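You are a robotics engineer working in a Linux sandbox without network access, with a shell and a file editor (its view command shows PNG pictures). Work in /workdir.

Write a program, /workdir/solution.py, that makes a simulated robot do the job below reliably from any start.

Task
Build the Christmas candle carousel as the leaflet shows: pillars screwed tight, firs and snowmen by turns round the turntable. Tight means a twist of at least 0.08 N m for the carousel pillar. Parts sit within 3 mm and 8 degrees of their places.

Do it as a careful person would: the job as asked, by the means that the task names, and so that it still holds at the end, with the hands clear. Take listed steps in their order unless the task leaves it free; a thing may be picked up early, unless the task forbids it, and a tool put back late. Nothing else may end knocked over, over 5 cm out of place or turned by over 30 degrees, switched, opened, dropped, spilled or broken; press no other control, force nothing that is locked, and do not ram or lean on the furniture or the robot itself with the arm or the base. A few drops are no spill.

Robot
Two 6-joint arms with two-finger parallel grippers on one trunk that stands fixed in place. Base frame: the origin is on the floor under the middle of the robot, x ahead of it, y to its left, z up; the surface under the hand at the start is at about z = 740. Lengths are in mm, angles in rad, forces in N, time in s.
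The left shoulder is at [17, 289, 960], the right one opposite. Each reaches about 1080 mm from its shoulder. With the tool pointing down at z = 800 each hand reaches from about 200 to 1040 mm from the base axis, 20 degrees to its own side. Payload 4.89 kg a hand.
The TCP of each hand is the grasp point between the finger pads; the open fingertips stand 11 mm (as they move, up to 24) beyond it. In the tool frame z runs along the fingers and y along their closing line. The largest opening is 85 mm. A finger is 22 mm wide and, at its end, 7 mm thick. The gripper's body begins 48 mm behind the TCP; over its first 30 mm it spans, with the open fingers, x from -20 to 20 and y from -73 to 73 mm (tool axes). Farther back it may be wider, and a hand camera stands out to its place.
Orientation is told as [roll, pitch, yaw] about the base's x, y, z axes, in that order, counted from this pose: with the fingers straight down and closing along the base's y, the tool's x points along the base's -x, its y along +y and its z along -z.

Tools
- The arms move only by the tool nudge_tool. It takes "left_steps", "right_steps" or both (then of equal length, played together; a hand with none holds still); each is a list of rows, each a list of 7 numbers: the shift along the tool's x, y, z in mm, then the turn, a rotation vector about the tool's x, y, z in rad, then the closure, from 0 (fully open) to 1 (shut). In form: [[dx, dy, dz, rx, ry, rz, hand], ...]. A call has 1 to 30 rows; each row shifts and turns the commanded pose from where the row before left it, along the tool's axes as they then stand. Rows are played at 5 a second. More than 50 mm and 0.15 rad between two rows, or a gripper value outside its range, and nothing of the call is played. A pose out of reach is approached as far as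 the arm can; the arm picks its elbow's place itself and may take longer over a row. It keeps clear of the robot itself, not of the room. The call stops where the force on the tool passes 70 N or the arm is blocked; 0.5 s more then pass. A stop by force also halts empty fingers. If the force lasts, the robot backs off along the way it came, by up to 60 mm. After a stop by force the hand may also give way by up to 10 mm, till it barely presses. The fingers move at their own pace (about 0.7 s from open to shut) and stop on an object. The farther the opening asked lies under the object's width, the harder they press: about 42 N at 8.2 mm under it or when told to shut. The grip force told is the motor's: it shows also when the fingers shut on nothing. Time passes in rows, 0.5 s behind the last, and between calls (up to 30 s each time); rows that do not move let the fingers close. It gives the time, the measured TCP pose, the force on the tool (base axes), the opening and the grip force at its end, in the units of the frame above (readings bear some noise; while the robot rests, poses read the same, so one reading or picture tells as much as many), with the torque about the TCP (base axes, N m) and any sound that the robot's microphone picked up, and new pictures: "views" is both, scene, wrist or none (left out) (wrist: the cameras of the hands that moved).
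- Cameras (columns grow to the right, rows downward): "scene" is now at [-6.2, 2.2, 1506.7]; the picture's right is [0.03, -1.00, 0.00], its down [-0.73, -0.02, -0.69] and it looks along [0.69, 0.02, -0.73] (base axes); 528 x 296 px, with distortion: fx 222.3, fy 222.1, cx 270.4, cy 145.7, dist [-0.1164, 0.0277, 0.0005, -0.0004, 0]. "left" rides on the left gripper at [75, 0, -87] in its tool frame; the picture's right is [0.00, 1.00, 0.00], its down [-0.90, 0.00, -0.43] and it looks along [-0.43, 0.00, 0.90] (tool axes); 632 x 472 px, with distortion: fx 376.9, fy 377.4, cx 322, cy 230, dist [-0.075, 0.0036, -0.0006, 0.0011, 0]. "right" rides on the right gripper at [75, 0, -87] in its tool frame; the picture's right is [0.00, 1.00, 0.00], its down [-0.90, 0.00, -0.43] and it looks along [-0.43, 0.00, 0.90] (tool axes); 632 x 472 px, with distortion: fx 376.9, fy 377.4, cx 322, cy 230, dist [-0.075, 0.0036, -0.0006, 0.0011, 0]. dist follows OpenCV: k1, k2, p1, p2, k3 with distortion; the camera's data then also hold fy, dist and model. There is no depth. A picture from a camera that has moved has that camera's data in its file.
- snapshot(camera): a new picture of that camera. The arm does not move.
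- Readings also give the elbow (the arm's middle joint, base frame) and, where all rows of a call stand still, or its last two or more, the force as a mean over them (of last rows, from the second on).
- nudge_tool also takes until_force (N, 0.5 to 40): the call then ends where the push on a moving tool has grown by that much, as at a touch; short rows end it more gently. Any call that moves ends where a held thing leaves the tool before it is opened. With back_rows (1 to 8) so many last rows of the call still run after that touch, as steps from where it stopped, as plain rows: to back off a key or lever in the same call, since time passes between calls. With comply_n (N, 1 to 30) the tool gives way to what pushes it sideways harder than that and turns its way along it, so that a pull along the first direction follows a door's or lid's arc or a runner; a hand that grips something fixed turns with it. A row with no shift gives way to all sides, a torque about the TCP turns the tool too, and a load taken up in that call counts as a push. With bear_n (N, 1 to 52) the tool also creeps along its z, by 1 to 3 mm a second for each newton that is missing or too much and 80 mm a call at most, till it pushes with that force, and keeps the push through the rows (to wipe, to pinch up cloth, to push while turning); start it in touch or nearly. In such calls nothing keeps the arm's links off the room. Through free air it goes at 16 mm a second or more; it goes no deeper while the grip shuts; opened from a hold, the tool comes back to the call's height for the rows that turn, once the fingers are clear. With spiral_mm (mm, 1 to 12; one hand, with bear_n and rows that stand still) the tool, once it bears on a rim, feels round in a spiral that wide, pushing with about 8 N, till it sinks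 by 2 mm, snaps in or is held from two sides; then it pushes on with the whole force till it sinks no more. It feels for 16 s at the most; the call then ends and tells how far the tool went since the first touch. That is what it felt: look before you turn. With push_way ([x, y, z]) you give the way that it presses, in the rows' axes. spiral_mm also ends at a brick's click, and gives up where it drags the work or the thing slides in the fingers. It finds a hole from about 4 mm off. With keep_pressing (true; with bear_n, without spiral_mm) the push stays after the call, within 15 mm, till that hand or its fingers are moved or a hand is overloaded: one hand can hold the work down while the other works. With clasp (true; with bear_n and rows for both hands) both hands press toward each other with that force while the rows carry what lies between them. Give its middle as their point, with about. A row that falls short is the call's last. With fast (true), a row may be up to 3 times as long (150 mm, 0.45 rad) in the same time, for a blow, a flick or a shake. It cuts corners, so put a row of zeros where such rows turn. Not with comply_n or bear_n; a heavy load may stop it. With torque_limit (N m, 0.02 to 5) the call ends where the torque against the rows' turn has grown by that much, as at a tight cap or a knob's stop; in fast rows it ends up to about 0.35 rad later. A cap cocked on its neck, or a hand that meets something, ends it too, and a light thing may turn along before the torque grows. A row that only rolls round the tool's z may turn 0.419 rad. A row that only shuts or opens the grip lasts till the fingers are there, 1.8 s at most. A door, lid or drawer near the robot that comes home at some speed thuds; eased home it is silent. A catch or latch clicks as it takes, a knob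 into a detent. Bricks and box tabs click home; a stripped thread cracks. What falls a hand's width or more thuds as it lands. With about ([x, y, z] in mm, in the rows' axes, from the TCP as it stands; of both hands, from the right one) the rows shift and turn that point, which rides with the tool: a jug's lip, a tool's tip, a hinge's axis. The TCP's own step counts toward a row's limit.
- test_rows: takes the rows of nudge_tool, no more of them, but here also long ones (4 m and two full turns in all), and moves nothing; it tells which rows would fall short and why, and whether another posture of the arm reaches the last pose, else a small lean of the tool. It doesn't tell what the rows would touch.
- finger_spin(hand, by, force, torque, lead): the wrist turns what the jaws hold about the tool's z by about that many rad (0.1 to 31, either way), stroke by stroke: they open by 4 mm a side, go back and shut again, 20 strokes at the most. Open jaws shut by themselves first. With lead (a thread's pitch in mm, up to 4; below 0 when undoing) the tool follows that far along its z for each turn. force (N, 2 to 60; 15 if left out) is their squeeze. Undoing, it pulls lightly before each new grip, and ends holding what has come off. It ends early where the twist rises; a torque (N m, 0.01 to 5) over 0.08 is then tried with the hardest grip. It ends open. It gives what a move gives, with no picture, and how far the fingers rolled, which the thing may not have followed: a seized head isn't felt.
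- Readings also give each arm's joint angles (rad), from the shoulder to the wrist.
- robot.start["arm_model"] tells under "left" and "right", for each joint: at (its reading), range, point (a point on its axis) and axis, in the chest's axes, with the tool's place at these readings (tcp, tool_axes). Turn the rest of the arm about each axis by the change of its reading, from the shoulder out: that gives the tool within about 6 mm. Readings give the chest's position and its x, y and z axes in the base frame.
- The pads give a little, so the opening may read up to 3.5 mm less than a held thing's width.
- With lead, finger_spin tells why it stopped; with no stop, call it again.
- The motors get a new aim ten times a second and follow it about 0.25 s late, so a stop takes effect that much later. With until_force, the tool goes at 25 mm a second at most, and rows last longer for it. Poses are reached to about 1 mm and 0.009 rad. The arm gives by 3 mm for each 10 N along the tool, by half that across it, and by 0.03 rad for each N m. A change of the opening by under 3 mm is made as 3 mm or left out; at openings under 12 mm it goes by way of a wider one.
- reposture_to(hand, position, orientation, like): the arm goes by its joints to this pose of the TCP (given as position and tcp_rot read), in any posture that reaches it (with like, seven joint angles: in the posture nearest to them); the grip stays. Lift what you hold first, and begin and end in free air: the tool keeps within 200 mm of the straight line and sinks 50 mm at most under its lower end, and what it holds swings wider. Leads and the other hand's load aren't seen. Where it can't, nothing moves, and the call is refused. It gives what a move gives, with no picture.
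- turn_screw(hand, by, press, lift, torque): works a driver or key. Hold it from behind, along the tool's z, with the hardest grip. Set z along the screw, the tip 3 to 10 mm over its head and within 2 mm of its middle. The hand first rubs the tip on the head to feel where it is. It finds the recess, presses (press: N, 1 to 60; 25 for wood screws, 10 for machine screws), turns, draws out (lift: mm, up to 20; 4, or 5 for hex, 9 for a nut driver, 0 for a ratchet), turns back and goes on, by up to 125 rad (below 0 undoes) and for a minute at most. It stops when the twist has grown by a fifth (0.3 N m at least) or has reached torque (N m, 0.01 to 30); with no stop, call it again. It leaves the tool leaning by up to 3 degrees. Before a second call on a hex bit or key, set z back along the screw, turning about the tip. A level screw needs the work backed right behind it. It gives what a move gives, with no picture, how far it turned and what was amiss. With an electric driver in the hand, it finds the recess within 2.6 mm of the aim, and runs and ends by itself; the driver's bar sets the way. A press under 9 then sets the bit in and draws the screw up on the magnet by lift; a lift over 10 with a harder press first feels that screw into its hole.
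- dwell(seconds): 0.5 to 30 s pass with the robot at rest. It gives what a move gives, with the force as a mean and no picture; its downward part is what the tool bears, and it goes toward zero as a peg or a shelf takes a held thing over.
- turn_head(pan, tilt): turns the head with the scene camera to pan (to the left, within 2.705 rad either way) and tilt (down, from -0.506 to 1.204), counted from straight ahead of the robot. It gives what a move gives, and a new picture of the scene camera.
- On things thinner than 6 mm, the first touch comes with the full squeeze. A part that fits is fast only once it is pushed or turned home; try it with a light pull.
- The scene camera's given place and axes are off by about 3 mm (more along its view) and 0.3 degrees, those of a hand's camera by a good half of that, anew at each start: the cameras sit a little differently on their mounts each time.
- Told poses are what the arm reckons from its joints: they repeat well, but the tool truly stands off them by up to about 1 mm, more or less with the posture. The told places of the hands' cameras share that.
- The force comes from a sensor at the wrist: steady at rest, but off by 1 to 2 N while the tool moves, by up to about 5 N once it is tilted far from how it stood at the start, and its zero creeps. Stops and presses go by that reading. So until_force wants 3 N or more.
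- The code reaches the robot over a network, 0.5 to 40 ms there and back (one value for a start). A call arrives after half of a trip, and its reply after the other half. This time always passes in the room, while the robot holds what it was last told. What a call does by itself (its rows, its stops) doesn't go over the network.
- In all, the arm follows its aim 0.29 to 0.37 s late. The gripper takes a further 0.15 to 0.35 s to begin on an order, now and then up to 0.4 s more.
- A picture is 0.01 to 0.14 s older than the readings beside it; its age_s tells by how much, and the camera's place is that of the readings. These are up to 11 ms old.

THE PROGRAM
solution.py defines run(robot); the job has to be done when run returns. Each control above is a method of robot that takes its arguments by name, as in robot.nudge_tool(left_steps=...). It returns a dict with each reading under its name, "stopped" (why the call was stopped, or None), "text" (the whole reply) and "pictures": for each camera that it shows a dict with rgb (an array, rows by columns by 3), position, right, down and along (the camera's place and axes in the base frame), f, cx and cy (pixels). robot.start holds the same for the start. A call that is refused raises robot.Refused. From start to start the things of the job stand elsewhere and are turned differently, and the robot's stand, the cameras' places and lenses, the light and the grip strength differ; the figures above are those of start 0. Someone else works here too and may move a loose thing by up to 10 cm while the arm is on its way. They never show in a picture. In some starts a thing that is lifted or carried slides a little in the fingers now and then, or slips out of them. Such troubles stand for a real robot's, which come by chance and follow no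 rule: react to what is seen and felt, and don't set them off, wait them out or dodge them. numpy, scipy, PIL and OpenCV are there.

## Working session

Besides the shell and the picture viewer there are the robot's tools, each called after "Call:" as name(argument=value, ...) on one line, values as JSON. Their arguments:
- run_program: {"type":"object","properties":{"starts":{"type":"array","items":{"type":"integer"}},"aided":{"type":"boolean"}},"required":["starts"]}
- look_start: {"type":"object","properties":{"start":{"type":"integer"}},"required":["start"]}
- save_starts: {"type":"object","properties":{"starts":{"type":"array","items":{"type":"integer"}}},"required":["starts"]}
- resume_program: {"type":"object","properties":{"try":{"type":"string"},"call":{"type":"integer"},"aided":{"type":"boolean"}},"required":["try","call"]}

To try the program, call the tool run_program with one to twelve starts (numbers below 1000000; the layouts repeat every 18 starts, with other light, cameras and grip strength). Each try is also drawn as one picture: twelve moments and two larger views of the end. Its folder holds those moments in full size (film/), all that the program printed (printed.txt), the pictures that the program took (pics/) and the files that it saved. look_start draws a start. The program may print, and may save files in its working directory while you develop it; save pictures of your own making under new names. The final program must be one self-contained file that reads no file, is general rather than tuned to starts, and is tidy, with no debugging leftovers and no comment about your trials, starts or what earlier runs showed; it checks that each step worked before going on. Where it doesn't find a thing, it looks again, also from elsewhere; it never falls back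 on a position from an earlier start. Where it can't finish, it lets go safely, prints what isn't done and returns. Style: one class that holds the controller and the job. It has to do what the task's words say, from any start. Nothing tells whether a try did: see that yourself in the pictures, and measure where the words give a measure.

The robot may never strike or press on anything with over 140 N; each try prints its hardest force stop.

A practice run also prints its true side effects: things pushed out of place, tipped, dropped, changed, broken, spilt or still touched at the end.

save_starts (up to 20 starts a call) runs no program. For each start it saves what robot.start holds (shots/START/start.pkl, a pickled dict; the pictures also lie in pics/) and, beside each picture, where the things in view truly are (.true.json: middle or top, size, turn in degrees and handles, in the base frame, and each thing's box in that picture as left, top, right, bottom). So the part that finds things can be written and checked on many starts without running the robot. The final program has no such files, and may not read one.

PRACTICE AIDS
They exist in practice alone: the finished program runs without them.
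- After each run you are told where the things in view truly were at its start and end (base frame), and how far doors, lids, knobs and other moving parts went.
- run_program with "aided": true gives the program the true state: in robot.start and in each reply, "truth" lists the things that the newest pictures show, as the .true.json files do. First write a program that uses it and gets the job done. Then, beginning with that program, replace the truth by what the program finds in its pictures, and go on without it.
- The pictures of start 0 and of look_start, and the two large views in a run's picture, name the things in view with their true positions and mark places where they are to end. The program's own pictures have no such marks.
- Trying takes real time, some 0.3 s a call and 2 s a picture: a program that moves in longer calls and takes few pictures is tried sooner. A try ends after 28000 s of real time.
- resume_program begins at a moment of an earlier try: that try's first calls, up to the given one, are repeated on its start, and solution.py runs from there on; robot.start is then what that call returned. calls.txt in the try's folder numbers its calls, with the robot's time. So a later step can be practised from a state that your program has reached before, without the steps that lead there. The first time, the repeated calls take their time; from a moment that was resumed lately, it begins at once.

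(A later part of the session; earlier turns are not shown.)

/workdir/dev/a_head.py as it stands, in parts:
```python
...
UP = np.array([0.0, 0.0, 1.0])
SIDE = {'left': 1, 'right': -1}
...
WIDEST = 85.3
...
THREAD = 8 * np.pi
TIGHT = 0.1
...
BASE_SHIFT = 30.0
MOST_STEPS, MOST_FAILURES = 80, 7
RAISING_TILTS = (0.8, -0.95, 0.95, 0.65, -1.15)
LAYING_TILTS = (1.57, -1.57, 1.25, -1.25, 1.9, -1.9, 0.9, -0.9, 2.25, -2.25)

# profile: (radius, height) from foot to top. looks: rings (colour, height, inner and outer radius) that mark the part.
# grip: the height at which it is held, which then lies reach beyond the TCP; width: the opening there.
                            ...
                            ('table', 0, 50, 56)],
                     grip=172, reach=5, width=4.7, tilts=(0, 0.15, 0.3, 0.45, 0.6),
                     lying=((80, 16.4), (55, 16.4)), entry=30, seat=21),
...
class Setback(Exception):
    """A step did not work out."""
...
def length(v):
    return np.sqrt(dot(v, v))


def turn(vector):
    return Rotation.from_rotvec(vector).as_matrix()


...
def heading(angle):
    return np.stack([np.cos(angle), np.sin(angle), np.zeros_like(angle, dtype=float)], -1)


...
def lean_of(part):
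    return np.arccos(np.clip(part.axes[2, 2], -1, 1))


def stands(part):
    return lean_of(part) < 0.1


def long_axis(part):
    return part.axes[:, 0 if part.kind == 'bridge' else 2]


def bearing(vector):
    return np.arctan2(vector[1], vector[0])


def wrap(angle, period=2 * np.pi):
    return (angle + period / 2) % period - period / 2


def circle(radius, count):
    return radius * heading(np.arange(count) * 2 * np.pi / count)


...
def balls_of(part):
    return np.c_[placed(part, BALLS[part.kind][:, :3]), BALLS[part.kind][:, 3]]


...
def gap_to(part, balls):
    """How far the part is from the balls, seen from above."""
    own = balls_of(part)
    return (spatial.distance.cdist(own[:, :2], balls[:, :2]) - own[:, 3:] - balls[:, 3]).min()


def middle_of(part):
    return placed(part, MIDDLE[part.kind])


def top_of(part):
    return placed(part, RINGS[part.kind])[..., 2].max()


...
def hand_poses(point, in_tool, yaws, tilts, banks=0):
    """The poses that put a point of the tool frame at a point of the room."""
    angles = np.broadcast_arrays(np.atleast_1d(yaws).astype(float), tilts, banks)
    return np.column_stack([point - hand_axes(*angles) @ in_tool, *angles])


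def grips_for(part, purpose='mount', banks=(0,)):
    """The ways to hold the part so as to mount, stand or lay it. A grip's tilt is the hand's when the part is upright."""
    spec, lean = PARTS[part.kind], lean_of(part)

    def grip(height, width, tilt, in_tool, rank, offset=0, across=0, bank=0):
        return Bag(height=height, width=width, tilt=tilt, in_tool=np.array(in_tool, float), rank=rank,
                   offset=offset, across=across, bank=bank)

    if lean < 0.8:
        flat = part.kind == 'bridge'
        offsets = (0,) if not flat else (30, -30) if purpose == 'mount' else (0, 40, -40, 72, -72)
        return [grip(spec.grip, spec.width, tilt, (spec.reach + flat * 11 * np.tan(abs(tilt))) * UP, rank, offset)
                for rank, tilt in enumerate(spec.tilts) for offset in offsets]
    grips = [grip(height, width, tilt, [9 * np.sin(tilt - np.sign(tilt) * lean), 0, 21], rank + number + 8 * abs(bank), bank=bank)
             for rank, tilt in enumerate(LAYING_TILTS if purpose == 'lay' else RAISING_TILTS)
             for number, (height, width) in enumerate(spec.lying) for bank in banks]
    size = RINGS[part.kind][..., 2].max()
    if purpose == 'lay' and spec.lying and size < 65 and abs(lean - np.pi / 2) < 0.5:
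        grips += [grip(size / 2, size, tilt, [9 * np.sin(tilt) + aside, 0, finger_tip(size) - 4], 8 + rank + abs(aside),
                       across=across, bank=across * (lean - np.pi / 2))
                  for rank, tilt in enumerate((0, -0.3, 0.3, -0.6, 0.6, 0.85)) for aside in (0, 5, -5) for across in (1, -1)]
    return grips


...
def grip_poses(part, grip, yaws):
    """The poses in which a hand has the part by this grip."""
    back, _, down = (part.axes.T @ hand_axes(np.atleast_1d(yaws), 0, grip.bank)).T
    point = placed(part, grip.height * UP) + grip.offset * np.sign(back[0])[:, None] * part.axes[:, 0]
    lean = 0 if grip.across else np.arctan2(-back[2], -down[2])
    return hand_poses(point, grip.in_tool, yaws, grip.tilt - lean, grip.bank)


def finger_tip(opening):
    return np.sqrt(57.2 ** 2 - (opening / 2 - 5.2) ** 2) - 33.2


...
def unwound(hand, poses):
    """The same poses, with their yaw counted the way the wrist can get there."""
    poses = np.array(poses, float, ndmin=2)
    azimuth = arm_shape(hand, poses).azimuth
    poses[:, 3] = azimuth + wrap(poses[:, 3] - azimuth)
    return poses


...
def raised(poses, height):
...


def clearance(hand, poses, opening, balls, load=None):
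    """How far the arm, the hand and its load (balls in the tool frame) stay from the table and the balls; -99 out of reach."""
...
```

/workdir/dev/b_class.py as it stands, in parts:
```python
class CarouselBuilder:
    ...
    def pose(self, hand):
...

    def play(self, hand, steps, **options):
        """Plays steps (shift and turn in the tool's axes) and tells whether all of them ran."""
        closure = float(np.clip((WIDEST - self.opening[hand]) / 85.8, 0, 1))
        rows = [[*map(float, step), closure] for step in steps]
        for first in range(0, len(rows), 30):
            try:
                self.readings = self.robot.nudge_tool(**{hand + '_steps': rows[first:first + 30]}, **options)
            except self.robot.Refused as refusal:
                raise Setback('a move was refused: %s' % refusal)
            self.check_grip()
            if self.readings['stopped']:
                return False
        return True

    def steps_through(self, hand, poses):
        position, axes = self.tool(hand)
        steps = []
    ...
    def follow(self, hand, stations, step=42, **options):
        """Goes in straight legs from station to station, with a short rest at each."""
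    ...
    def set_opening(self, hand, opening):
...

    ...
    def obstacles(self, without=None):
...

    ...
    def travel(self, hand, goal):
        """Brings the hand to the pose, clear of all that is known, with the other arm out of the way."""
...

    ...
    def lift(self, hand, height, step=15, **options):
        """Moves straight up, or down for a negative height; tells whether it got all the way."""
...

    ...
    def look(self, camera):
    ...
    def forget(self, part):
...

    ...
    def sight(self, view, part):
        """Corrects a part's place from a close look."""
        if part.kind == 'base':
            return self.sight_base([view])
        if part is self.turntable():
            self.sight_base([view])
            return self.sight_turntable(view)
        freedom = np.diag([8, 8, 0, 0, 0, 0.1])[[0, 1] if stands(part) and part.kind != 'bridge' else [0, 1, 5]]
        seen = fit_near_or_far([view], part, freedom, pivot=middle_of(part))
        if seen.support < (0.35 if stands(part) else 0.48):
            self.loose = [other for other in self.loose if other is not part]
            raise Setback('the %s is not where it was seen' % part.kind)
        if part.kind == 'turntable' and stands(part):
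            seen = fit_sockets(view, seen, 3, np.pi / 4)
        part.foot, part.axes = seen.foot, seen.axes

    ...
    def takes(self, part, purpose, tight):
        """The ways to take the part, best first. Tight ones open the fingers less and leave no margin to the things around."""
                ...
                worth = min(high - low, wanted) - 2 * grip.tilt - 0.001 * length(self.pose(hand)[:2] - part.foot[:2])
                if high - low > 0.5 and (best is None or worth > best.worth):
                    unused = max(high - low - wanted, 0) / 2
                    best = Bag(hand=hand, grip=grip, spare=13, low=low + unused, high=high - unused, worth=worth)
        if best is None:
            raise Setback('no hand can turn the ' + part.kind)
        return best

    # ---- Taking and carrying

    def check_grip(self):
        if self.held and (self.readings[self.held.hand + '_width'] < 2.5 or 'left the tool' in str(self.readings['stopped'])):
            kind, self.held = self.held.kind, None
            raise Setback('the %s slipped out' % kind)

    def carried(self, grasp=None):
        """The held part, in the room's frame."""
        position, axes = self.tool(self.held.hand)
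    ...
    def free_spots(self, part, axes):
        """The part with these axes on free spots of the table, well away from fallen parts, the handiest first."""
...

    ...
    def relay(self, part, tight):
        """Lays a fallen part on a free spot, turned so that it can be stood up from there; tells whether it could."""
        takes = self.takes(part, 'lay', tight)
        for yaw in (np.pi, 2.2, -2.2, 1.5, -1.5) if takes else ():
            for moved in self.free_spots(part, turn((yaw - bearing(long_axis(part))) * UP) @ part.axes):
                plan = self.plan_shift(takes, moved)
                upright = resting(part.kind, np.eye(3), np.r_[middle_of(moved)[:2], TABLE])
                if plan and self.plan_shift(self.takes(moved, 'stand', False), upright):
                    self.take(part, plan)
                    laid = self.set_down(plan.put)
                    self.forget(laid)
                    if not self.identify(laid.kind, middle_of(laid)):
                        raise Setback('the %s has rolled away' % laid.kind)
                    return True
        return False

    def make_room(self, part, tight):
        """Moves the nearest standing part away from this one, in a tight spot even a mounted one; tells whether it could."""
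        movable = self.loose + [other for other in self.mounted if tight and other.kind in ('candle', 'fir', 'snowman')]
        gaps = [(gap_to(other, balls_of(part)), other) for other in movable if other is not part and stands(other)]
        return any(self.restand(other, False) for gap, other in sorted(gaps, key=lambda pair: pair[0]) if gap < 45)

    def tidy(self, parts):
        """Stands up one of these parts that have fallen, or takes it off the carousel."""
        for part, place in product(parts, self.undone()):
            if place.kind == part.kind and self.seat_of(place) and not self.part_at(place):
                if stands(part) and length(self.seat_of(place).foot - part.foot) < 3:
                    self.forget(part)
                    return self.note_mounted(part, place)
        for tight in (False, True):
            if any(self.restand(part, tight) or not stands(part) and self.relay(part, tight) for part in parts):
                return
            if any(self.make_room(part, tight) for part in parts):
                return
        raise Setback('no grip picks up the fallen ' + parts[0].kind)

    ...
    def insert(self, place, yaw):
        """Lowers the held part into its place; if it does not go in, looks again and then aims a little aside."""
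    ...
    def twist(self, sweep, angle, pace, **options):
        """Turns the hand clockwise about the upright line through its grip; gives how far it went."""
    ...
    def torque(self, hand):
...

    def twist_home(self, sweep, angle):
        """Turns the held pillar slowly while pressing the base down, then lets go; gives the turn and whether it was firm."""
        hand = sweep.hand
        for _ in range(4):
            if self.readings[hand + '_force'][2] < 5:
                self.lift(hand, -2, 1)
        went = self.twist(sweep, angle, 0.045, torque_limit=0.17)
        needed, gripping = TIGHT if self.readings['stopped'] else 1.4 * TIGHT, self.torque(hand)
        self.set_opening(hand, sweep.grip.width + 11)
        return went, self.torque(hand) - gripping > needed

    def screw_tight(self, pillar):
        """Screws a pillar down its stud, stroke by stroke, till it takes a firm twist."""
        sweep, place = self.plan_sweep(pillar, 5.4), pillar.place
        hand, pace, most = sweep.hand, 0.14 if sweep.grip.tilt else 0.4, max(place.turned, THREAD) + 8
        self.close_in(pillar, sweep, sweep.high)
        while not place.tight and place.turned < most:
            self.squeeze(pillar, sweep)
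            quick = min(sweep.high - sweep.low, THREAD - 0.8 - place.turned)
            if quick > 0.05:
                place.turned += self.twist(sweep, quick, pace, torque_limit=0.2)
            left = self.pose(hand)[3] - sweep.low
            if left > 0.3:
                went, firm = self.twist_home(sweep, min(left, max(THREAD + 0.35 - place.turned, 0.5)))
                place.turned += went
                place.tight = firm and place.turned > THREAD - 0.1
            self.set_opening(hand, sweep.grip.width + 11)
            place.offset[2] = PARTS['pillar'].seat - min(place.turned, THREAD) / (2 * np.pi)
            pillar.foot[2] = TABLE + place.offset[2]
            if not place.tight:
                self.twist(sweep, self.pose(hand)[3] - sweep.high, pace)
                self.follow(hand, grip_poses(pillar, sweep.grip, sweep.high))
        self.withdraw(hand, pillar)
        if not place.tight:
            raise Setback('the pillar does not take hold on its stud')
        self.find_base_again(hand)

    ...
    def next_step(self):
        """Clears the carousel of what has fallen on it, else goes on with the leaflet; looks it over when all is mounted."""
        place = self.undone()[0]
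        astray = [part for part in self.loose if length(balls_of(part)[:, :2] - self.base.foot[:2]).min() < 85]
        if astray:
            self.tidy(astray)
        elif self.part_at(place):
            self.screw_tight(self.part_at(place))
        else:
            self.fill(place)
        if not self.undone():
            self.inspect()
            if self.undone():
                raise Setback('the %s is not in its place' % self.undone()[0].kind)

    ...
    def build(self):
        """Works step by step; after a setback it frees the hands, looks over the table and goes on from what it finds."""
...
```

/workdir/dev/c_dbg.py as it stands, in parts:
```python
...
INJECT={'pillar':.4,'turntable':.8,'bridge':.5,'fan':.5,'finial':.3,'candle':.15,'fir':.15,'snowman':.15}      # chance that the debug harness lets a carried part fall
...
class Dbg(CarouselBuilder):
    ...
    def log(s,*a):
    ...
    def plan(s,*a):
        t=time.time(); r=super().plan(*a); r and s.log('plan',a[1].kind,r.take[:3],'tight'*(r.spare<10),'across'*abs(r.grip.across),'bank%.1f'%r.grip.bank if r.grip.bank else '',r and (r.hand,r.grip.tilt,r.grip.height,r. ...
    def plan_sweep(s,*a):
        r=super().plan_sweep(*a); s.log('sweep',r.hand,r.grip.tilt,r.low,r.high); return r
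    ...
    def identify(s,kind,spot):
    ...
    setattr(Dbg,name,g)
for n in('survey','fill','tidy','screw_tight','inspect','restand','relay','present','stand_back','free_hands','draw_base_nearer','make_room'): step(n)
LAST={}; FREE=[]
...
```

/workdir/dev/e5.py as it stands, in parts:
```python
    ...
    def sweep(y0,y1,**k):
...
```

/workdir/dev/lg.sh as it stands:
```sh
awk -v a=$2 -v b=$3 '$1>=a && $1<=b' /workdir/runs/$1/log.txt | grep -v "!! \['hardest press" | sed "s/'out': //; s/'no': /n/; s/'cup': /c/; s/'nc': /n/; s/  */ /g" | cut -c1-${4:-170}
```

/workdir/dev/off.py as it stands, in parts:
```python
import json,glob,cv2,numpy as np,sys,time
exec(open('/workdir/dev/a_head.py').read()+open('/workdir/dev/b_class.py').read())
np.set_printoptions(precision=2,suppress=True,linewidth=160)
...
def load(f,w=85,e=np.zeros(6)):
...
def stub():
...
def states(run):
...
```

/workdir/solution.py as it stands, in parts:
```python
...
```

```bash
cd /workdir
python3 - <<'E'
import re
p='/workdir/dev/b_class.py'; s=open(p).read()
def rep(a,b):
    global s
    assert s.count(a)==1,a
    s=s.replace(a,b)
rep('''        """Turns the held pillar slowly while pressing the base down, then lets go; gives the turn and whether it was firm."""''',
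    '''        """Turns the held pillar slowly while pressing the base down, then lets go; gives the turn and the last twist."""''')
rep('''        needed, gripping = TIGHT if self.readings['stopped'] else 1.4 * TIGHT, self.torque(hand)
        self.set_opening(hand, sweep.grip.width + 11)
        return went, self.torque(hand) - gripping > needed
''','''        if self.readings['stopped']:
            went += self.twist(sweep, 0.06, 0.03)
        gripping = self.torque(hand)
        self.set_opening(hand, sweep.grip.width + 11)
        return went, gripping - self.torque(hand)
''')
rep('''                went, firm = self.twist_home(sweep, min(left, max(THREAD + 0.35 - place.turned, 0.5)))
                place.turned += went
                place.tight = firm and place.turned > THREAD - 0.1
''','''                went, torque = self.twist_home(sweep, min(left - 0.05, max(THREAD + 0.35 - place.turned, 0.5)))
                place.turned += went
                place.tight = torque > TIGHT and place.turned > THREAD - 0.1
''')
rep('''        if seen.support < (0.35 if stands(part) else 0.48):
''','''        if seen.shown < 30 and not stands(part):
            return
        if seen.support < (0.35 if stands(part) else 0.48):
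''')
rep('''        """Corrects a part's place from a close look."""''','''        """Corrects a part's place from a close look, unless it lies hidden behind others."""''')
rep('''        takes = self.takes(part, 'lay', tight)
        for yaw in (np.pi, 2.2, -2.2, 1.5, -1.5) if takes else ():
            for moved in self.free_spots(part, turn((yaw - bearing(long_axis(part))) * UP) @ part.axes):
''','''        takes = self.takes(part, 'lay', tight)
        lying = turn([0, np.pi / 2, 0]) if upended(part) else turn(-bearing(long_axis(part)) * UP) @ part.axes
        for yaw in (np.pi, 2.2, -2.2, 1.5, -1.5) if takes else ():
            for moved in self.free_spots(part, turn(yaw * UP) @ lying):
''')
open(p,'w').write(s)
p='/workdir/dev/a_head.py'; s=open(p).read()
rep('''def long_axis(part):''','''def upended(part):
    return lean_of(part) > 2.7


def long_axis(part):''')
rep('''    grips = [grip(height, width, tilt, [9 * np.sin''','''    if upended(part) and spec.lying and purpose == 'lay':
        return [grip(8, 2 * spec.profile[0][0], tilt, 20 * UP, rank) for rank, tilt in enumerate(UPENDED_TILTS)]
    grips = [grip(height, width, tilt, [9 * np.sin''')
rep('''yaws, grip.tilt - lean, grip.bank)''','''yaws, wrap(grip.tilt - lean), grip.bank)''')
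rep('''2.25, -2.25)
''','''2.25, -2.25)
UPENDED_TILTS = (2.4, -2.4, 2.25, -2.25, 2.55, -2.55)
''')
open(p,'w').write(s)
E
sed -n 1,40p dev/off.py | cut -c1-200; cat dev/mk.sh
```

```text
import json,glob,cv2,numpy as np,sys,time
exec(open('/workdir/dev/a_head.py').read()+open('/workdir/dev/b_class.py').read())
np.set_printoptions(precision=2,suppress=True,linewidth=160)
def pic(f):
    f=f.replace('.png',''); d=json.load(open(f+'.json')); d['rgb']=cv2.imread(f+'.png')[...,::-1].copy(); return d
COL={'table':(90,50,20),'red':(0,0,255),'green':(0,220,0),'plain':(255,255,255),'brown':(20,70,140),'wood':(120,200,230),'brass':(0,255,255)}
def classes(v):
    im=np.zeros(v.rgb.shape,np.uint8)
    for k,c in COL.items(): im[v.masks[k]>.5]=c
    return im
def sheet(ims,cols,f,sc=1):
    ims=[cv2.resize(i,None,fx=sc,fy=sc,interpolation=cv2.INTER_AREA if sc<1 else cv2.INTER_CUBIC) for i in ims]
    H=max(i.shape[0] for i in ims); W=max(i.shape[1] for i in ims)
    ims=[np.pad(i,((0,H-i.shape[0]),(0,W-i.shape[1]),(0,0))) for i in ims]
    while len(ims)%cols: ims.append(np.zeros_like(ims[0]))
    cv2.imwrite(f,np.vstack([np.hstack(ims[i:i+cols]) for i in range(0,len(ims),cols)]))
def tool_of(v):
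    Rc=np.array([[0,1,0],[-.90,0,-.43],[-.43,0,.90]]).T; u,_,vt=np.linalg.svd(Rc); A=v.told_R@(u@vt).T
    return v.told_p-A@np.array([75.7,-.6,-87.2]),A
def load(f,w=85,e=np.zeros(6)):
    v=make_view(pic(f),e,np.ones(3,np.float32)); v.camera=f.replace('.png','').split('_')[-1]
    if 'scene' not in f: hide_fingers(v,*tool_of(v),w)
    return v
def thing_of(t,z=0):
    k=[k for k in PARTS if k in t['name']][0]
    return Bag(kind=k,foot=np.r_[t['centre'][:2],t['foot_top_z'][0]+z],axes=turn(UP*np.radians(t['yaw'])))
def overlay(v,r,size=40):
    uv=project(v,placed(r,outline(v,r)[0])); c=((uv.min(0)+uv.max(0))/2).astype(int); size=max(size,int((uv.max(0)-uv.min(0)).max()/2+20)); k=280/size
    M=np.array([[k,0,-(c[0]-size)*k],[0,k,-(c[1]-size)*k]],float)
    im=cv2.warpAffine(np.clip(255*(v.rgb/255)**.7,0,255).astype(np.uint8)[...,::-1].copy(),M,(560,560),flags=cv2.INTER_CUBIC)
    for q in uv: cv2.circle(im,tuple(np.round(M@np.r_[q,1]).astype(int).tolist()),1,(255,0,255),-1)
    return im[::-1,::-1].copy()
def stub():
    st={'t':0}
    for h,s in SIDE.items(): st.update({h+'_position':[480,500*s,1080],h+'_tcp_rot':[0,0,0],h+'_width':85})
    return CarouselBuilder(Bag(start=st))
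def shots(run):
    d='/workdir/runs/'+run+'/'; fs=sorted((f for f in glob.glob(d+'pics/*.png') if '/000_' not in f),key=lambda f:int(f.split('/')[-1].split('_')[0]))
    P=[json.loads(l) for l in open(d+'pics.jsonl')]; assert len(P)==len(fs),(len(P),len(fs))
    for p,f in zip(P,fs): p['file']=f
cd /workdir; if [ "$1" = final ]; then cat dev/a_head.py dev/b_class.py > solution.py; else cat dev/a_head.py dev/b_class.py dev/c_dbg.py > solution.py; fi; python3 -c "import solution"
```

```bash
cd /workdir && sed -n '/^def states/,/^def topview/p' dev/off.py | cut -c1-220; cat > dev/ttest.py <<'E'
import sys; sys.path.insert(0,'/workdir/dev')
exec(open('/workdir/dev/off.py').read())
import pickle
class Done(Exception): pass
def last_state(run,kind):
    S=[]
    with open(f'/workdir/runs/{run}/states.pkl','rb') as f:
        try:
            while True: S.append(pickle.load(f))
        except EOFError: pass
    return S
for run,kind in [a.split(':') for a in sys.argv[1:]]:
    S=last_state(run,kind)
    # the state as the last survey began, which still holds the fallen part
    for n,st,rd in S[::-1]:
        P=[p for p in st['loose'] if p.kind==kind and not stands(p)]
        if P: break
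    b=stub(); vars(b).update(st); b.readings=rd; b.table,b.room=pickle.load(open(f'/workdir/runs/{run}/room.pkl','rb')); b.failures=0
    def take(part,plan): print('  take',part.kind,plan.hand,'tilt',plan.grip.tilt,'h',plan.grip.height,'spare',plan.spare,np.round(plan.take,2),'put',np.round(plan.put,2),round(plan.worth,1)); raise Done
    b.take=take; print(run,n,middle_of(P[0]),'lean',round(lean_of(P[0]),2),'bearing',round(bearing(long_axis(P[0])),2))
    try: b.tidy(P)
    except Done: pass
    except Setback as e: print('  ',e)
E
python3 dev/ttest.py 025_start145:finial 025_start153:finial 025_start159:pillar 025_start161:turntable
```

```text
def states(run):
    f=open('/workdir/runs/'+run+'/states.pkl','rb'); R={}
    while True:
        try: n,a,r=pickle.load(f)
        except EOFError: return R
        R[n]=(a,r)
def at(run,n,S=None,P=None):
    S=S or states(run); P=P or shots(run); a,r=S[n]
    b=CarouselBuilder(Bag(start=r,snapshot=lambda camera:{'pictures':{camera:pic(P[n]['file'])}})); vars(b).update(a)
    for p in b.mounted:
        if not hasattr(p.place,'on_turntable'): p.place.on_turntable=p.kind in('fir','snowman'); p.place.kind=p.kind; p.place.offset=p.place.offset+21*UP*p.place.on_turntable
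    return b,b.look(P[n]['cam'])
def restock(run,b):
    S=states(run); P=shots(run); ns=[n for n in P if P[n]['why'] in('overview','look_from','look_at')][:14]
    V=[remount(at(run,n,S,P)[1],b.mount[P[n]['cam']]) for n in ns]
    c=stub(); c.front=b.front; c.take_stock(V); b.clutter,b.room=c.clutter,c.room; return V
def topview(b,f,extra=()):
025_start145 708 [639.41  85.43 750.88] lean 3.13 bearing -2.1
  take finial right tilt -2.25 h 8 spare 13 [626.09  77.84 770.     0.52   0.88   0.  ] put [606.44  50.   769.46   0.    -0.68   0.  ] 18.8
025_start153 796 [911.35  31.85 751.26] lean 3.12 bearing -1.24
  take finial right tilt -2.25 h 8 spare 13 [901.14  20.41 770.37   0.85   0.88   0.  ] put [ 723.94 -127.5   769.46   -0.     -0.68    0.  ] 10.4
025_start159 358 [984.32 -33.4  752.18] lean 1.57 bearing -1.84
   no grip picks up the fallen pillar
025_start161 1397 [990.32  25.32 842.14] lean 0.23 bearing -0.59
   no grip picks up the fallen turntable
```

```bash
cd /workdir && cp dev/a_head.py /tmp/a_keep.py && sed -i 's/grip=172, reach=5, width=4.7, tilts=(0, 0.15, 0.3, 0.45, 0.6),/grip=172, reach=5, width=4.7, tilts=(0, 0.15, 0.3, 0.45, 0.6, 0.8, 1.0),/' dev/a_head.py && python3 dev/ttest.py 025_start161:turntable; cp /tmp/a_keep.py dev/a_head.py; sh dev/lg.sh 025_start161 1215 1230 200 | grep -v settle | head; awk 'length>120{print FILENAME":"FNR": "length}' dev/a_head.py dev/b_class.py | wc -l
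```

```text
025_start161 1397 [990.32  25.32 842.14] lean 0.23 bearing -0.59
  take turntable left tilt 0.8 h 172 spare 13 [1002.61   16.28  922.44   -0.33    0.58    0.  ] put [944.19 -71.13 919.48  -0.39   0.8    0.  ] 17.6
1215 1516.1 identify turntable [982.5, 35.0, 833.8] True mid [990.4, 25.3, 842.1] lean 13.2 bearing -33.8 sup 0.92 true d[-0.6, -2.2, -0.1] z736.0 tilt13 yaw-80.0
1215 1516.1 STEP tidy turntable
1215 1516.1 STEP restand turntable
1215 1516.1 STEP relay turntable
1215 1516.1 STEP make_room turntable
1215 1516.1 STEP restand finial
1215 1516.1 plan finial [1018.1, -43.9, 768.9] ('right', 0.6, 14, 0, 10.1, [0.39, 0.6, 0.0, -0.65, 0.6, 0.0]) 0.04
1219 1530.0 sight finial [1025.0, -41.7, 740.0] moved [-2.5, -1.7, 0.0] {0.85, n88} true d[-1.0, -1.3, -0.4] z740.0 tilt0 yaw-127.0
1224 1537.8 held finial d [-0.2, 0.6, 0.1] w 19.6 {0.75, n97} true d[-0.7, -0.8, -0.3] z778.0 tilt0 yaw-126.0
1228 1550.8 STEP tidy turntable
58
```

```bash
cd /workdir && python3 - <<'E'
p='/workdir/dev/a_head.py'; s=open(p).read()
def rep(a,b):
    global s
    assert s.count(a)==1,a
    s=s.replace(a,b)
rep('''        return [grip(spec.grip, spec.width, tilt, (spec.reach + flat * 11 * np.tan(abs(tilt))) * UP, rank, offset)
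                for rank, tilt in enumerate(spec.tilts) for offset in offsets]
''','''        tilts = spec.tilts + (0.8,) * (purpose == 'stand' and spec.grip > 100)
        return [grip(spec.grip, spec.width, tilt, (spec.reach + flat * 11 * np.tan(abs(tilt))) * UP, rank, offset)
                for rank, tilt in enumerate(tilts) for offset in offsets]
''')
rep('MOST_STEPS, MOST_FAILURES = 80, 7','MOST_STEPS, MOST_FAILURES = 80, 10')
open(p,'w').write(s)
E
cat > dev/mkres.py <<'E'
# python3 dev/mkres.py RUN... : debug build that goes on from the end of these runs (use resume_program at the printed call)
import sys,pickle,base64,zlib,os
sys.path.insert(0,'/workdir/dev')
os.system('sh /workdir/dev/mk.sh')
D={}
for run in sys.argv[1:]:
    S=[]
    with open(f'/workdir/runs/{run}/states.pkl','rb') as f:
        try:
            while True: S.append(pickle.load(f))
        except EOFError: pass
    last=open(f'/workdir/runs/{run}/calls.txt').read().strip().split('\n')[-1].split()
    st=S[-1][1]; st['failures']=0; D[float(last[1])]=st; print(run,last)
open('/workdir/solution.py','a').write(f'''
import base64,zlib
SAVED=pickle.loads(zlib.decompress(base64.b64decode({base64.b64encode(zlib.compress(pickle.dumps(D)))!r})))
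def run(robot):
    INJECT.clear()
    robot.start.setdefault('pictures',{{}}).setdefault('scene',{{'rgb':np.zeros(3)}})
    b=Dbg(robot); vars(b).update(SAVED[min(SAVED,key=lambda t:abs(t-robot.start['t']))])
    b.opening={{h:round(robot.start[h+'_width'],1) if robot.start[h+'_width']<84 else WIDEST for h in SIDE}}
    try: b.build()
    except Exception as e:
        b.log('FAILED',traceback.format_exc()[-900:]); print('FAILED',repr(e))
''')
E
python3 dev/mkres.py 025_start145 025_start153 025_start161 025_start148
```

```text
025_start145 ['723', '1495.2', 's', 'nudge_tool']
025_start153 ['811', '1613.2', 's', 'nudge_tool']
025_start161 ['1412', '1886.2', 's', 'nudge_tool']
025_start148 ['852', '1692.7', 's', 'nudge_tool']
```

Call:
resume_program(try="025_start145", call=723, aided=true)

```text
start 145: the program ran to its end; ended at 1716 s after 104 calls; force stops 0; side effects: none; picture: runs/027_start145/film.png
truly, at the start (base frame, mm): carousel base middle [821.0, 32.0, 755.0], turned -94.0 degrees; finial middle [681.0, 85.0, 754.0], turned 57.0 degrees; finial middle [854.0, 223.0, 754.0], turned -147.0 degrees; carousel turntable middle [898.0, -163.0, 835.0], turned -79.0 degrees; wooden fir middle [665.0, -53.0, 768.0], turned -138.0 degrees; wooden snowman middle [676.0, 164.0, 767.0], turned 75.0 degrees; wooden fir middle [846.0, -262.0, 768.0], turned 67.0 degrees; wooden snowman middle [668.0, 11.0, 767.0], turned -134.0 degrees; carousel bridge middle [572.0, 28.0, 746.0], turned -115.0 degrees; fan wheel middle [655.0, 409.0, 760.0], turned -15.0 degrees; short candle middle [745.0, -168.0, 771.0], turned -50.0 degrees; short candle middle [586.0, -142.0, 775.0], turned -101.0 degrees; short candle middle [696.0,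 -101.0, 771.0], turned -143.0 degrees; short candle middle [595.0, -282.0, 771.0], turned 49.0 degrees; carousel pillar middle [798.0, 177.0, 814.0], turned -73.0 degrees; carousel pillar middle [722.0, 252.0, 814.0], turned -83.0 degrees
truly, at the end (base frame, mm): carousel base middle [820.0, 29.0, 755.0], turned -95.0 degrees; finial middle [815.0, -36.0, 910.0], turned -41.0 degrees; finial middle [825.0, 95.0, 910.0], turned 121.0 degrees; carousel turntable middle [820.0, 29.0, 856.0], turned 84.0 degrees; wooden fir middle [852.0, 26.0, 794.0], turned 65.0 degrees; wooden snowman middle [823.0, 61.0, 793.0], turned -23.0 degrees; wooden fir middle [788.0, 32.0, 794.0], turned 68.0 degrees; wooden snowman middle [817.0, -3.0, 793.0], turned -37.0 degrees; carousel bridge middle [820.0, 29.0, 889.0], turned 86.0 degrees; fan wheel middle [820.0, 29.0, 951.0], turned -45.0 degrees; short candle middle [867.0, -26.0, 789.0], turned -80.0 degrees; short candle middle [773.0, 84.0, 789.0], turned -93.0 degrees; short candle middle [875.0, 76.0, 789.0], turned -98.0 degrees; short candle middle [765.0, -17.0, 789.0], turned 72.0 degrees; carousel pillar middle [825.0, 95.0, 833.0], turned -80.0 degrees; carousel pillar middle [815.0, -37.0, 833.0], turned -104.0 degrees
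The carousel is built.
```

Call:
resume_program(try="025_start153", call=811, aided=true)

```text
start 153: the program ran to its end; ended at 1838 s after 107 calls; force stops 0; side effects: none; picture: runs/028_start153/film.png
truly, at the start (base frame, mm): carousel base middle [740.0, 14.0, 755.0], turned -93.0 degrees; finial middle [936.0, 141.0, 754.0], turned -159.0 degrees; finial middle [916.0, -10.0, 754.0], turned -81.0 degrees; carousel turntable middle [895.0, -190.0, 835.0], turned 52.0 degrees; wooden fir middle [869.0, -50.0, 768.0], turned 88.0 degrees; wooden snowman middle [674.0, -207.0, 767.0], turned -131.0 degrees; wooden fir middle [763.0, -230.0, 768.0], turned -96.0 degrees; wooden snowman middle [688.0, -298.0, 767.0], turned 120.0 degrees; carousel bridge middle [587.0, 51.0, 746.0], turned 89.0 degrees; fan wheel middle [623.0, 360.0, 760.0], turned -78.0 degrees; short candle middle [648.0, -140.0, 771.0], turned -146.0 degrees; short candle middle [702.0, -138.0, 771.0], turned -59.0 degrees; short candle middle [545.0, -198.0, 771.0], turned -70.0 degrees; short candle middle [784.0, -151.0, 771.0], turned 6.0 degrees; carousel pillar middle [814.0, 153.0, 814.0], turned -95.0 degrees; carousel pillar middle [747.0, 207.0, 814.0], turned -97.0 degrees
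truly, at the end (base frame, mm): carousel base middle [733.0, 16.0, 755.0], turned -98.0 degrees; finial middle [743.0, 81.0, 910.0], turned 164.0 degrees; carousel turntable middle [734.0, 15.0, 856.0], turned -98.0 degrees; wooden fir middle [766.0, 11.0, 794.0], turned -121.0 degrees; wooden snowman middle [729.0, -16.0, 793.0], turned -26.0 degrees; wooden fir middle [702.0, 20.0, 794.0], turned -110.0 degrees; wooden snowman middle [738.0, 47.0, 793.0], turned 28.0 degrees; carousel bridge middle [733.0, 15.0, 889.0], turned 82.0 degrees; fan wheel middle [734.0, 15.0, 951.0], turned -107.0 degrees; short candle middle [690.0, 74.0, 789.0], turned -142.0 degrees; short candle middle [776.0, -42.0, 789.0], turned 68.0 degrees; short candle middle [675.0, -28.0, 789.0], turned -55.0 degrees; short candle middle [791.0, 58.0, 789.0], turned -122.0 degrees; carousel pillar middle [743.0, 81.0, 833.0], turned -106.0 degrees; carousel pillar middle [724.0, -50.0, 833.0], turned -95.0 degrees; card holder middle [595.0, -230.0, 749.0], turned -90.0 degrees
The carousel is built.
```

Call:
resume_program(try="025_start161", call=1412, aided=true)

```text
start 161: the program ran to its end; ended at 2552 s after 328 calls; force stops 0; side effects: none; picture: runs/029_start161/film.png
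truly, at the start (base frame, mm): carousel base middle [870.0, 59.0, 755.0], turned -97.0 degrees; finial middle [1024.0, -43.0, 754.0], turned -127.0 degrees; finial middle [728.0, 125.0, 754.0], turned -36.0 degrees; carousel turntable middle [915.0, -140.0, 835.0], turned -90.0 degrees; wooden fir middle [814.0, -98.0, 768.0], turned 126.0 degrees; wooden snowman middle [797.0, -224.0, 767.0], turned -118.0 degrees; wooden fir middle [890.0, -234.0, 768.0], turned 149.0 degrees; wooden snowman middle [1025.0, -122.0, 767.0], turned 79.0 degrees; carousel bridge middle [648.0, 55.0, 746.0], turned -80.0 degrees; fan wheel middle [749.0, 348.0, 760.0], turned 63.0 degrees; short candle middle [751.0, -70.0, 771.0], turned 51.0 degrees; short candle middle [664.0, -77.0, 771.0], turned 161.0 degrees; short candle middle [794.0, -268.0, 771.0], turned 108.0 degrees; short candle middle [746.0, -237.0, 771.0], turned 19.0 degrees; carousel pillar middle [835.0, 198.0, 814.0], turned -110.0 degrees; carousel pillar middle [962.0, 209.0, 814.0], turned -97.0 degrees
truly, at the end (base frame, mm): carousel base middle [874.0, 103.0, 755.0], turned -101.0 degrees; finial middle [887.0, 168.0, 910.0], turned -59.0 degrees; carousel turntable middle [875.0, 103.0, 856.0], turned 168.0 degrees; wooden snowman middle [881.0, 135.0, 793.0], turned -106.0 degrees; wooden fir middle [843.0, 110.0, 794.0], turned 140.0 degrees; wooden snowman middle [868.0, 72.0, 793.0], turned 171.0 degrees; carousel bridge middle [875.0, 103.0, 889.0], turned 80.0 degrees; fan wheel middle [874.0, 103.0, 951.0], turned 41.0 degrees; short candle middle [934.0, 143.0, 789.0], turned 82.0 degrees; short candle middle [915.0, 44.0, 789.0], turned 169.0 degrees; short candle middle [815.0, 62.0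, 789.0], turned 123.0 degrees; short candle middle [834.0, 163.0, 789.0], turned 41.0 degrees; carousel pillar middle [887.0, 168.0, 833.0], turned -113.0 degrees; carousel pillar middle [862.0, 38.0, 833.0], turned -106.0 degrees
The carousel is built.
```

Call:
resume_program(try="025_start148", call=852, aided=true)

```text
start 148: the program ran to its end; ended at 1693 s after 0 calls; force stops 0; side effects: none; picture: runs/030_start148/film.png
truly, at the start (base frame, mm): carousel base middle [713.0, 71.0, 755.0], turned -92.0 degrees; finial middle [817.0, 379.0, 754.0], turned 46.0 degrees; finial middle [830.0, 227.0, 754.0], turned -148.0 degrees; carousel turntable middle [835.0, -167.0, 835.0], turned 176.0 degrees; wooden fir middle [802.0, -79.0, 768.0], turned -152.0 degrees; wooden snowman middle [850.0, -48.0, 767.0], turned 59.0 degrees; wooden fir middle [714.0, -327.0, 768.0], turned -7.0 degrees; wooden snowman middle [498.0, -340.0, 767.0], turned -155.0 degrees; carousel bridge middle [532.0, 68.0, 746.0], turned 60.0 degrees; fan wheel middle [643.0, 335.0, 760.0], turned -109.0 degrees; short candle middle [725.0, -126.0, 771.0], turned 86.0 degrees; short candle middle [497.0, -147.0, 771.0], turned 132.0 degrees; short candle middle [609.0, -269.0, 771.0], turned -70.0 degrees; short candle middle [621.0, -359.0, 771.0], turned -128.0 degrees; carousel pillar middle [859.0, 99.0, 814.0], turned -60.0 degrees; carousel pillar middle [842.0, 165.0, 814.0], turned -89.0 degrees
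truly, at the end (base frame, mm): carousel base middle [714.0, 75.0, 755.0], turned -95.0 degrees; finial middle [720.0, 141.0, 910.0], turned -58.0 degrees; finial middle [818.0, 83.0, 750.0], turned 37.0 degrees; carousel turntable middle [714.0, 75.0, 856.0], turned -95.0 degrees; wooden fir middle [746.0, 73.0, 794.0], turned 12.0 degrees; wooden snowman middle [711.0, 43.0, 793.0], turned 134.0 degrees; wooden fir middle [682.0, 78.0, 794.0], turned -11.0 degrees; wooden snowman middle [717.0, 107.0, 793.0], turned 123.0 degrees; carousel bridge middle [714.0, 75.0, 889.0], turned 85.0 degrees; fan wheel middle [643.0, 335.0, 760.0], turned -109.0 degrees; short candle middle [561.0, 65.0, 748.0], turned 164.0 degrees; short candle middle [668.0, 130.0, 789.0], turned -40.0 degrees; short candle middle [659.0, 29.0, 789.0], turned -97.0 degrees; carousel pillar middle [708.0, 9.0, 833.0], turned -68.0 degrees; carousel pillar middle [720.0, 141.0, 833.0], turned -82.0 degrees
FAILED TypeError("unsupported operand type(s) for -: 'NoneType' and 'float'")
```

```bash
cd /workdir && grep -A12 FAILED runs/030_start148/log.txt | grep -i "line\|room" | tail -3 | cut -c1-170; sed -i "s/st\['failures'\]=0;/st['failures']=0; st['held']=None;/" dev/mkres.py && python3 dev/mkres.py 025_start148
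```

```text
  File "solution.py", line 1808, in g
  File "solution.py", line 1387, in free_hands
    for spot in spread_out(self.room[length(self.room - self.held.origin).argsort()], 30, 60):
025_start148 ['852', '1692.7', 's', 'nudge_tool']
```

Call:
resume_program(try="025_start148", call=852, aided=true)

```text
start 148: the program ran to its end; ended at 4485 s after 1361 calls; force stops 0; side effects: none; picture: runs/031_start148/film.png
truly, at the start (base frame, mm): carousel base middle [713.0, 71.0, 755.0], turned -92.0 degrees; finial middle [817.0, 379.0, 754.0], turned 46.0 degrees; finial middle [830.0, 227.0, 754.0], turned -148.0 degrees; carousel turntable middle [835.0, -167.0, 835.0], turned 176.0 degrees; wooden fir middle [802.0, -79.0, 768.0], turned -152.0 degrees; wooden snowman middle [850.0, -48.0, 767.0], turned 59.0 degrees; wooden fir middle [714.0, -327.0, 768.0], turned -7.0 degrees; wooden snowman middle [498.0, -340.0, 767.0], turned -155.0 degrees; carousel bridge middle [532.0, 68.0, 746.0], turned 60.0 degrees; fan wheel middle [643.0, 335.0, 760.0], turned -109.0 degrees; short candle middle [725.0, -126.0, 771.0], turned 86.0 degrees; short candle middle [497.0, -147.0, 771.0], turned 132.0 degrees; short candle middle [609.0, -269.0, 771.0], turned -70.0 degrees; short candle middle [621.0, -359.0, 771.0], turned -128.0 degrees; carousel pillar middle [859.0, 99.0, 814.0], turned -60.0 degrees; carousel pillar middle [842.0, 165.0, 814.0], turned -89.0 degrees
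truly, at the end (base frame, mm): carousel base middle [721.0, 83.0, 755.0], turned -93.0 degrees; finial middle [725.0, 149.0, 910.0], turned -56.0 degrees; finial middle [823.0, 84.0, 750.0], turned 35.0 degrees; carousel turntable middle [721.0, 83.0, 856.0], turned -94.0 degrees; wooden fir middle [754.0, 81.0, 794.0], turned 13.0 degrees; wooden snowman middle [719.0, 51.0, 793.0], turned 135.0 degrees; wooden fir middle [690.0, 85.0, 794.0], turned -9.0 degrees; wooden snowman middle [723.0, 115.0, 793.0], turned 124.0 degrees; carousel bridge middle [721.0, 83.0, 889.0], turned 87.0 degrees; fan wheel middle [643.0, 335.0, 760.0], turned -109.0 degrees; short candle middle [776.0, 131.0, 789.0], turned 101.0 degrees; short candle middle [769.0, 30.0, 789.0], turned 157.0 degrees; short candle middle [673.0, 137.0, 789.0], turned -38.0 degrees; short candle middle [667.0, 35.0, 789.0], turned -95.0 degrees; carousel pillar middle [717.0, 17.0, 833.0], turned -66.0 degrees; carousel pillar middle [725.0, 149.0, 833.0], turned -80.0 degrees
Not done: finial, fan
```

```bash
cd /workdir && grep "SETBACK\|STEP \(tidy\|fill\|make_room\)\|identify\|plan \(fin\|can\)" runs/031_start148/log.txt | sed 's/  */ /g' | cut -c1-150 | head -32
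```

```text
 31 1746.7 identify candle [557.5, 75.0, 771.1] True mid [561.6, 66.1, 748.6] lean 90.0 bearing -105.3 sup 0.91 true d[-0.7, -1.5, -0.6] z737.0 tilt90
 37 1760.5 identify finial [555.0, 47.5, 754.4] False mid [559.3, 55.5, 748.9] lean 90.0 bearing -112.57 sup 0.3 true d[160.7, 85.4, 161.1] z895.0 til
 43 1776.3 identify finial [820.9, 79.5, 750.3] True mid [818.4, 83.9, 750.6] lean 90.0 bearing 123.92 sup 0.9 true d[-0.4, -0.9, -0.6] z740.0 tilt90 
 43 1776.3 STEP fill candle
 43 1776.3 STEP tidy candle
 43 1776.3 plan candle [557.7, 51.6, 768.0] ('left', 0.8, 36, 0, 22.9, [-1.84, -0.77, 0.0, -0.39, 0.8, 0.0]) 0.06
 56 1805.2 STEP fill candle
 56 1805.2 plan candle [510.3, 118.2, 793.5] ('left', 0.3, 42, 0, 20.6, [-0.39, 0.3, 0.0, -2.75, 0.3, 0.0]) 0.34
 76 1844.8 STEP fill finial
 76 1844.8 STEP tidy finial
 76 1844.8 STEP make_room finial
 76 1844.8 STEP make_room finial
 76 1844.8 plan candle [772.1, 123.6, 811.2] ('left', 0.3, 42, 0, 20.7, [-2.75, 0.3, 0.0, -0.26, 0.3, 0.0]) 0.05
 89 1873.1 STEP fill candle
 89 1873.1 plan candle [580.9, 143.0, 793.5] ('left', 0.3, 42, 0, 20.7, [-0.26, 0.3, 0.0, -2.75, 0.3, 0.0]) 0.24
 108 1909.7 STEP fill finial
 108 1909.7 STEP tidy finial
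 108 1909.7 STEP make_room finial
 108 1909.7 STEP make_room finial
 108 1909.7 plan candle [772.7, 124.2, 811.2] ('left', 0.3, 42, 0, 20.7, [-2.75, 0.3, 0.0, -0.26, 0.3, 0.0]) 0.04
 121 1937.0 STEP fill candle
 121 1937.0 plan candle [579.9, 142.4, 793.5] ('left', 0.3, 42, 0, 20.7, [-0.26, 0.3, 0.0, -2.75, 0.3, 0.0]) 0.33
 141 1977.1 STEP fill finial
 141 1977.1 STEP tidy finial
 141 1977.1 STEP make_room finial
 141 1977.1 STEP make_room finial
 141 1977.1 plan candle [773.1, 124.0, 811.3] ('left', 0.3, 42, 0, 20.7, [-2.75, 0.3, 0.0, -0.26, 0.3, 0.0]) 0.04
 154 2004.1 STEP fill candle
 154 2004.1 plan candle [581.3, 143.9, 793.5] ('left', 0.3, 42, 0, 20.7, [-0.26, 0.3, 0.0, -2.75, 0.3, 0.0]) 0.24
 174 2043.8 STEP fill finial
 174 2043.8 STEP tidy finial
 174 2043.8 STEP make_room finial
```

```bash
cd /workdir && python3 - <<'E'
p='/workdir/dev/b_class.py'; s=open(p).read()
def rep(a,b):
    global s
    assert s.count(a)==1,a
    s=s.replace(a,b)
rep('''    def make_room(self, part, tight):''','''    def push_free(self, part):
        """Pushes a part that lies in a corner out of it, with the shut fingers; tells whether it could."""
        push = top_of(part) < TABLE + 32 and not stands(part) and self.plan_push(part)
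        if not push:
            return False
        self.set_opening(push.hand, 0)
        self.travel(push.hand, raised(push.start, 60))
        self.forget(part)
        if self.follow(push.hand, [push.start], 5, until_force=9):
            self.follow(push.hand, [push.start + np.r_[push.shift, 0, 0, 0]], 4, until_force=6)
        went = (self.pose(push.hand) - push.start)[:3] * [1, 1, 0]
        self.lift(push.hand, 60)
        if not self.identify(part.kind, middle_of(part) + 0.8 * went):
            raise Setback('the %s has rolled away' % part.kind)
        return True

    def make_room(self, part, tight):''')
rep('''    # ---- Taking and carrying
''','''    def plan_push(self, part):
        """The hand, its pose behind the lying part and the shift that best slides the part into the open; or None."""
        balls, own, middle, options = self.obstacles(part), balls_of(part), middle_of(part), []
        yaws, tilts = np.array(list(product(np.arange(0, 2 * np.pi, np.pi / 12), (0, 0.3, -0.3, 0.6)))).T
        for way, span in product(circle(1, 24), (45, 90, 150)):
            path = np.multiply.outer(np.linspace(0, span, 7), way)
            gaps = [gap_to(part, balls - np.r_[shift, 0]) for shift in path]
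            if min(gaps) < min(gaps[0], 2) - 2 or gaps[-1] < 14 or length(self.room - middle - path[-1]).min() > 50:
                continue
            behind = (middle + way * (((own[:, :3] - middle) @ way - own[:, 3]).min() - 17)) * [1, 1, 0]
            tips = behind + np.multiply.outer(TABLE + 4 + 11 * abs(np.sin(tilts)), UP)
            moves = np.c_[np.vstack([path + 8 * way, np.multiply.outer([0, 30, 60], UP)]), np.zeros((10, 3))]
            for hand in SIDE:
                poses = unwound(hand, hand_poses(tips, finger_tip(0) * UP, yaws, tilts))
                room = np.min([clearance(hand, poses + move, 0, balls) for move in moves], axis=0)
                worth = np.minimum(room, 6) - 3 * abs(tilts) + 0.2 * min(gaps[-1], 30) - 0.03 * span
                options += [Bag(hand=hand, start=poses[i], shift=moves[6, :3], worth=worth[i])
                            for i in np.flatnonzero(room > 1)]
        return max(options, key=lambda option: option.worth, default=None)

    # ---- Taking and carrying
''')
rep('''            if any(self.make_room(part, tight) for part in parts):
                return
''','''            if any(tight and self.push_free(part) or self.make_room(part, tight) for part in parts):
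                return
''')
rep('''        astray = [part for part in self.loose if length(balls_of(part)[:, :2] - self.base.foot[:2]).min() < 85]
''','''        astray = [part for part in self.loose
                  if length(balls_of(part)[:, :2] - self.base.foot[:2]).min() < (85 if stands(part) else 130)]
''')
rep('''"""Clears the carousel of what has fallen on it, else goes on with the leaflet; looks it over when all is mounted."""''',
'''"""Clears away what has fallen on or by the carousel, else goes on with the leaflet; checks all at the end."""''')
open(p,'w').write(s)
p='/workdir/dev/c_dbg.py'; s=open(p).read()
rep("'draw_base_nearer','make_room')","'draw_base_nearer','make_room','push_free')")
rep("    def plan_sweep(s,*a):","    def plan_push(s,p):\n        r=super().plan_push(p); r and s.log('push',r.hand,r.start,r.shift,r.worth); return r\n    def plan_sweep(s,*a):")
open(p,'w').write(s)
p='/workdir/dev/ttest.py'; s=open(p).read()
rep("    b.take=take;","    def pf(p):\n        t=time.time(); r=b.plan_push(p); print('  push',r,round(time.time()-t,1))\n        if r: raise Done\n    b.push_free=pf; b.held=None; b.take=take;")
open(p,'w').write(s)
E
python3 dev/ttest.py 025_start148:finial 025_start159:pillar | cut -c1-260
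```

```text
025_start148 846 [818.19  84.75 751.29] lean 2.57 bearing 2.43
  push namespace(hand='left', start=array([821.66,  68.2 , 769.82,  -1.83,   0.6 ,   0.  ]), shift=array([ 0., 98.,  0.]), worth=np.float64(2.5281618272461253)) 17.9
025_start159 358 [984.32 -33.4  752.18] lean 1.57 bearing -1.84
  push None 0.4
   no grip picks up the fallen pillar
```

```bash
cd /workdir && cat > /tmp/p.py <<'E'
exec(open('/workdir/dev/off.py').read())
import pickle
S=states('025_start159'); st,rd=S[358]; b=stub(); vars(b).update(st); b.table,b.room=pickle.load(open('/workdir/runs/025_start159/room.pkl','rb'))
p=[p for p in b.loose if not stands(p)][0]; balls=b.obstacles(p); m=middle_of(p)
im=np.full((420,520,3),255,np.uint8); T=lambda q:(int(230-(q[1]-m[1])),int(170-(q[0]-m[0])))
for q in b.room[::3]: cv2.circle(im,T(q),1,(200,255,200),-1)
for q in balls: cv2.circle(im,T(q),int(q[3]),(90,90,90),1)
for q in balls_of(p): cv2.circle(im,T(q),int(q[3]),(0,0,255),1)
cv2.imwrite('/tmp/a.png',im)
for a in range(0,360,15):
    way=heading(np.radians(a)); g=[gap_to(p,balls-np.r_[s*way,0]) for s in (0,15,30,45,90,150)]
    if min(g)>g[0]-4: print(a,np.round(g),[int(length(b.room-m-s*way).min()) for s in (45,90,150)])
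E
python3 /tmp/p.py
```

```text
0 [-21. -13.  -5.   8.  46.  32.] [125, 156, 193]
15 [-21. -17.  -9.  -0.  36.  28.] [115, 137, 174]
30 [-21. -20. -14.  -9.  21.  30.] [104, 116, 145]
45 [-21. -19. -20. -19.   1.  31.] [92, 93, 114]
60 [-21. -20. -18. -19. -21.  -4.] [81, 69, 78]
75 [-21. -22. -22. -20. -20.  -8.] [70, 48, 40]
90 [-21. -20. -16. -10.   2.  22.] [62, 32, 12]
105 [-21. -17.  -9.   1.  17.  18.] [58, 18, 12]
120 [-21. -14.  -2.   8.  -5. -11.] [59, 24, 13]
135 [-21. -11.   2.  12. -18. -16.] [65, 45, 44]
150 [-21. -10.   5.   8. -18. -16.] [74, 68, 81]
165 [-21. -10.   5.   8. -20. -20.] [85, 90, 120]
180 [-21. -11.   4.  10. -20. -18.] [97, 104, 128]
195 [-21. -12.   1.  15. -18. -17.] [94, 81, 92]
210 [-21. -14.  -2.   9. -10. -18.] [85, 58, 54]
225 [-21. -18.  -7.   0.   7. -15.] [80, 40, 18]
240 [-21. -21. -14. -11.  -2. -14.] [79, 36, 14]
255 [-21. -21. -21. -21. -22.  -6.] [82, 49, 44]
270 [-21. -21. -18. -19. -20. -16.] [90, 71, 61]
285 [-21. -20. -19. -18.  -9. -14.] [100, 94, 76]
300 [-21. -22. -19. -10.  -3. -15.] [111, 117, 100]
315 [-21. -18. -11.  -3.  14. -14.] [123, 138, 131]
330 [-21. -14.  -5.   5.  35.  23.] [134, 158, 140]
345 [-21. -13.  -3.  11.  52.  33.] [133, 170, 161]
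```

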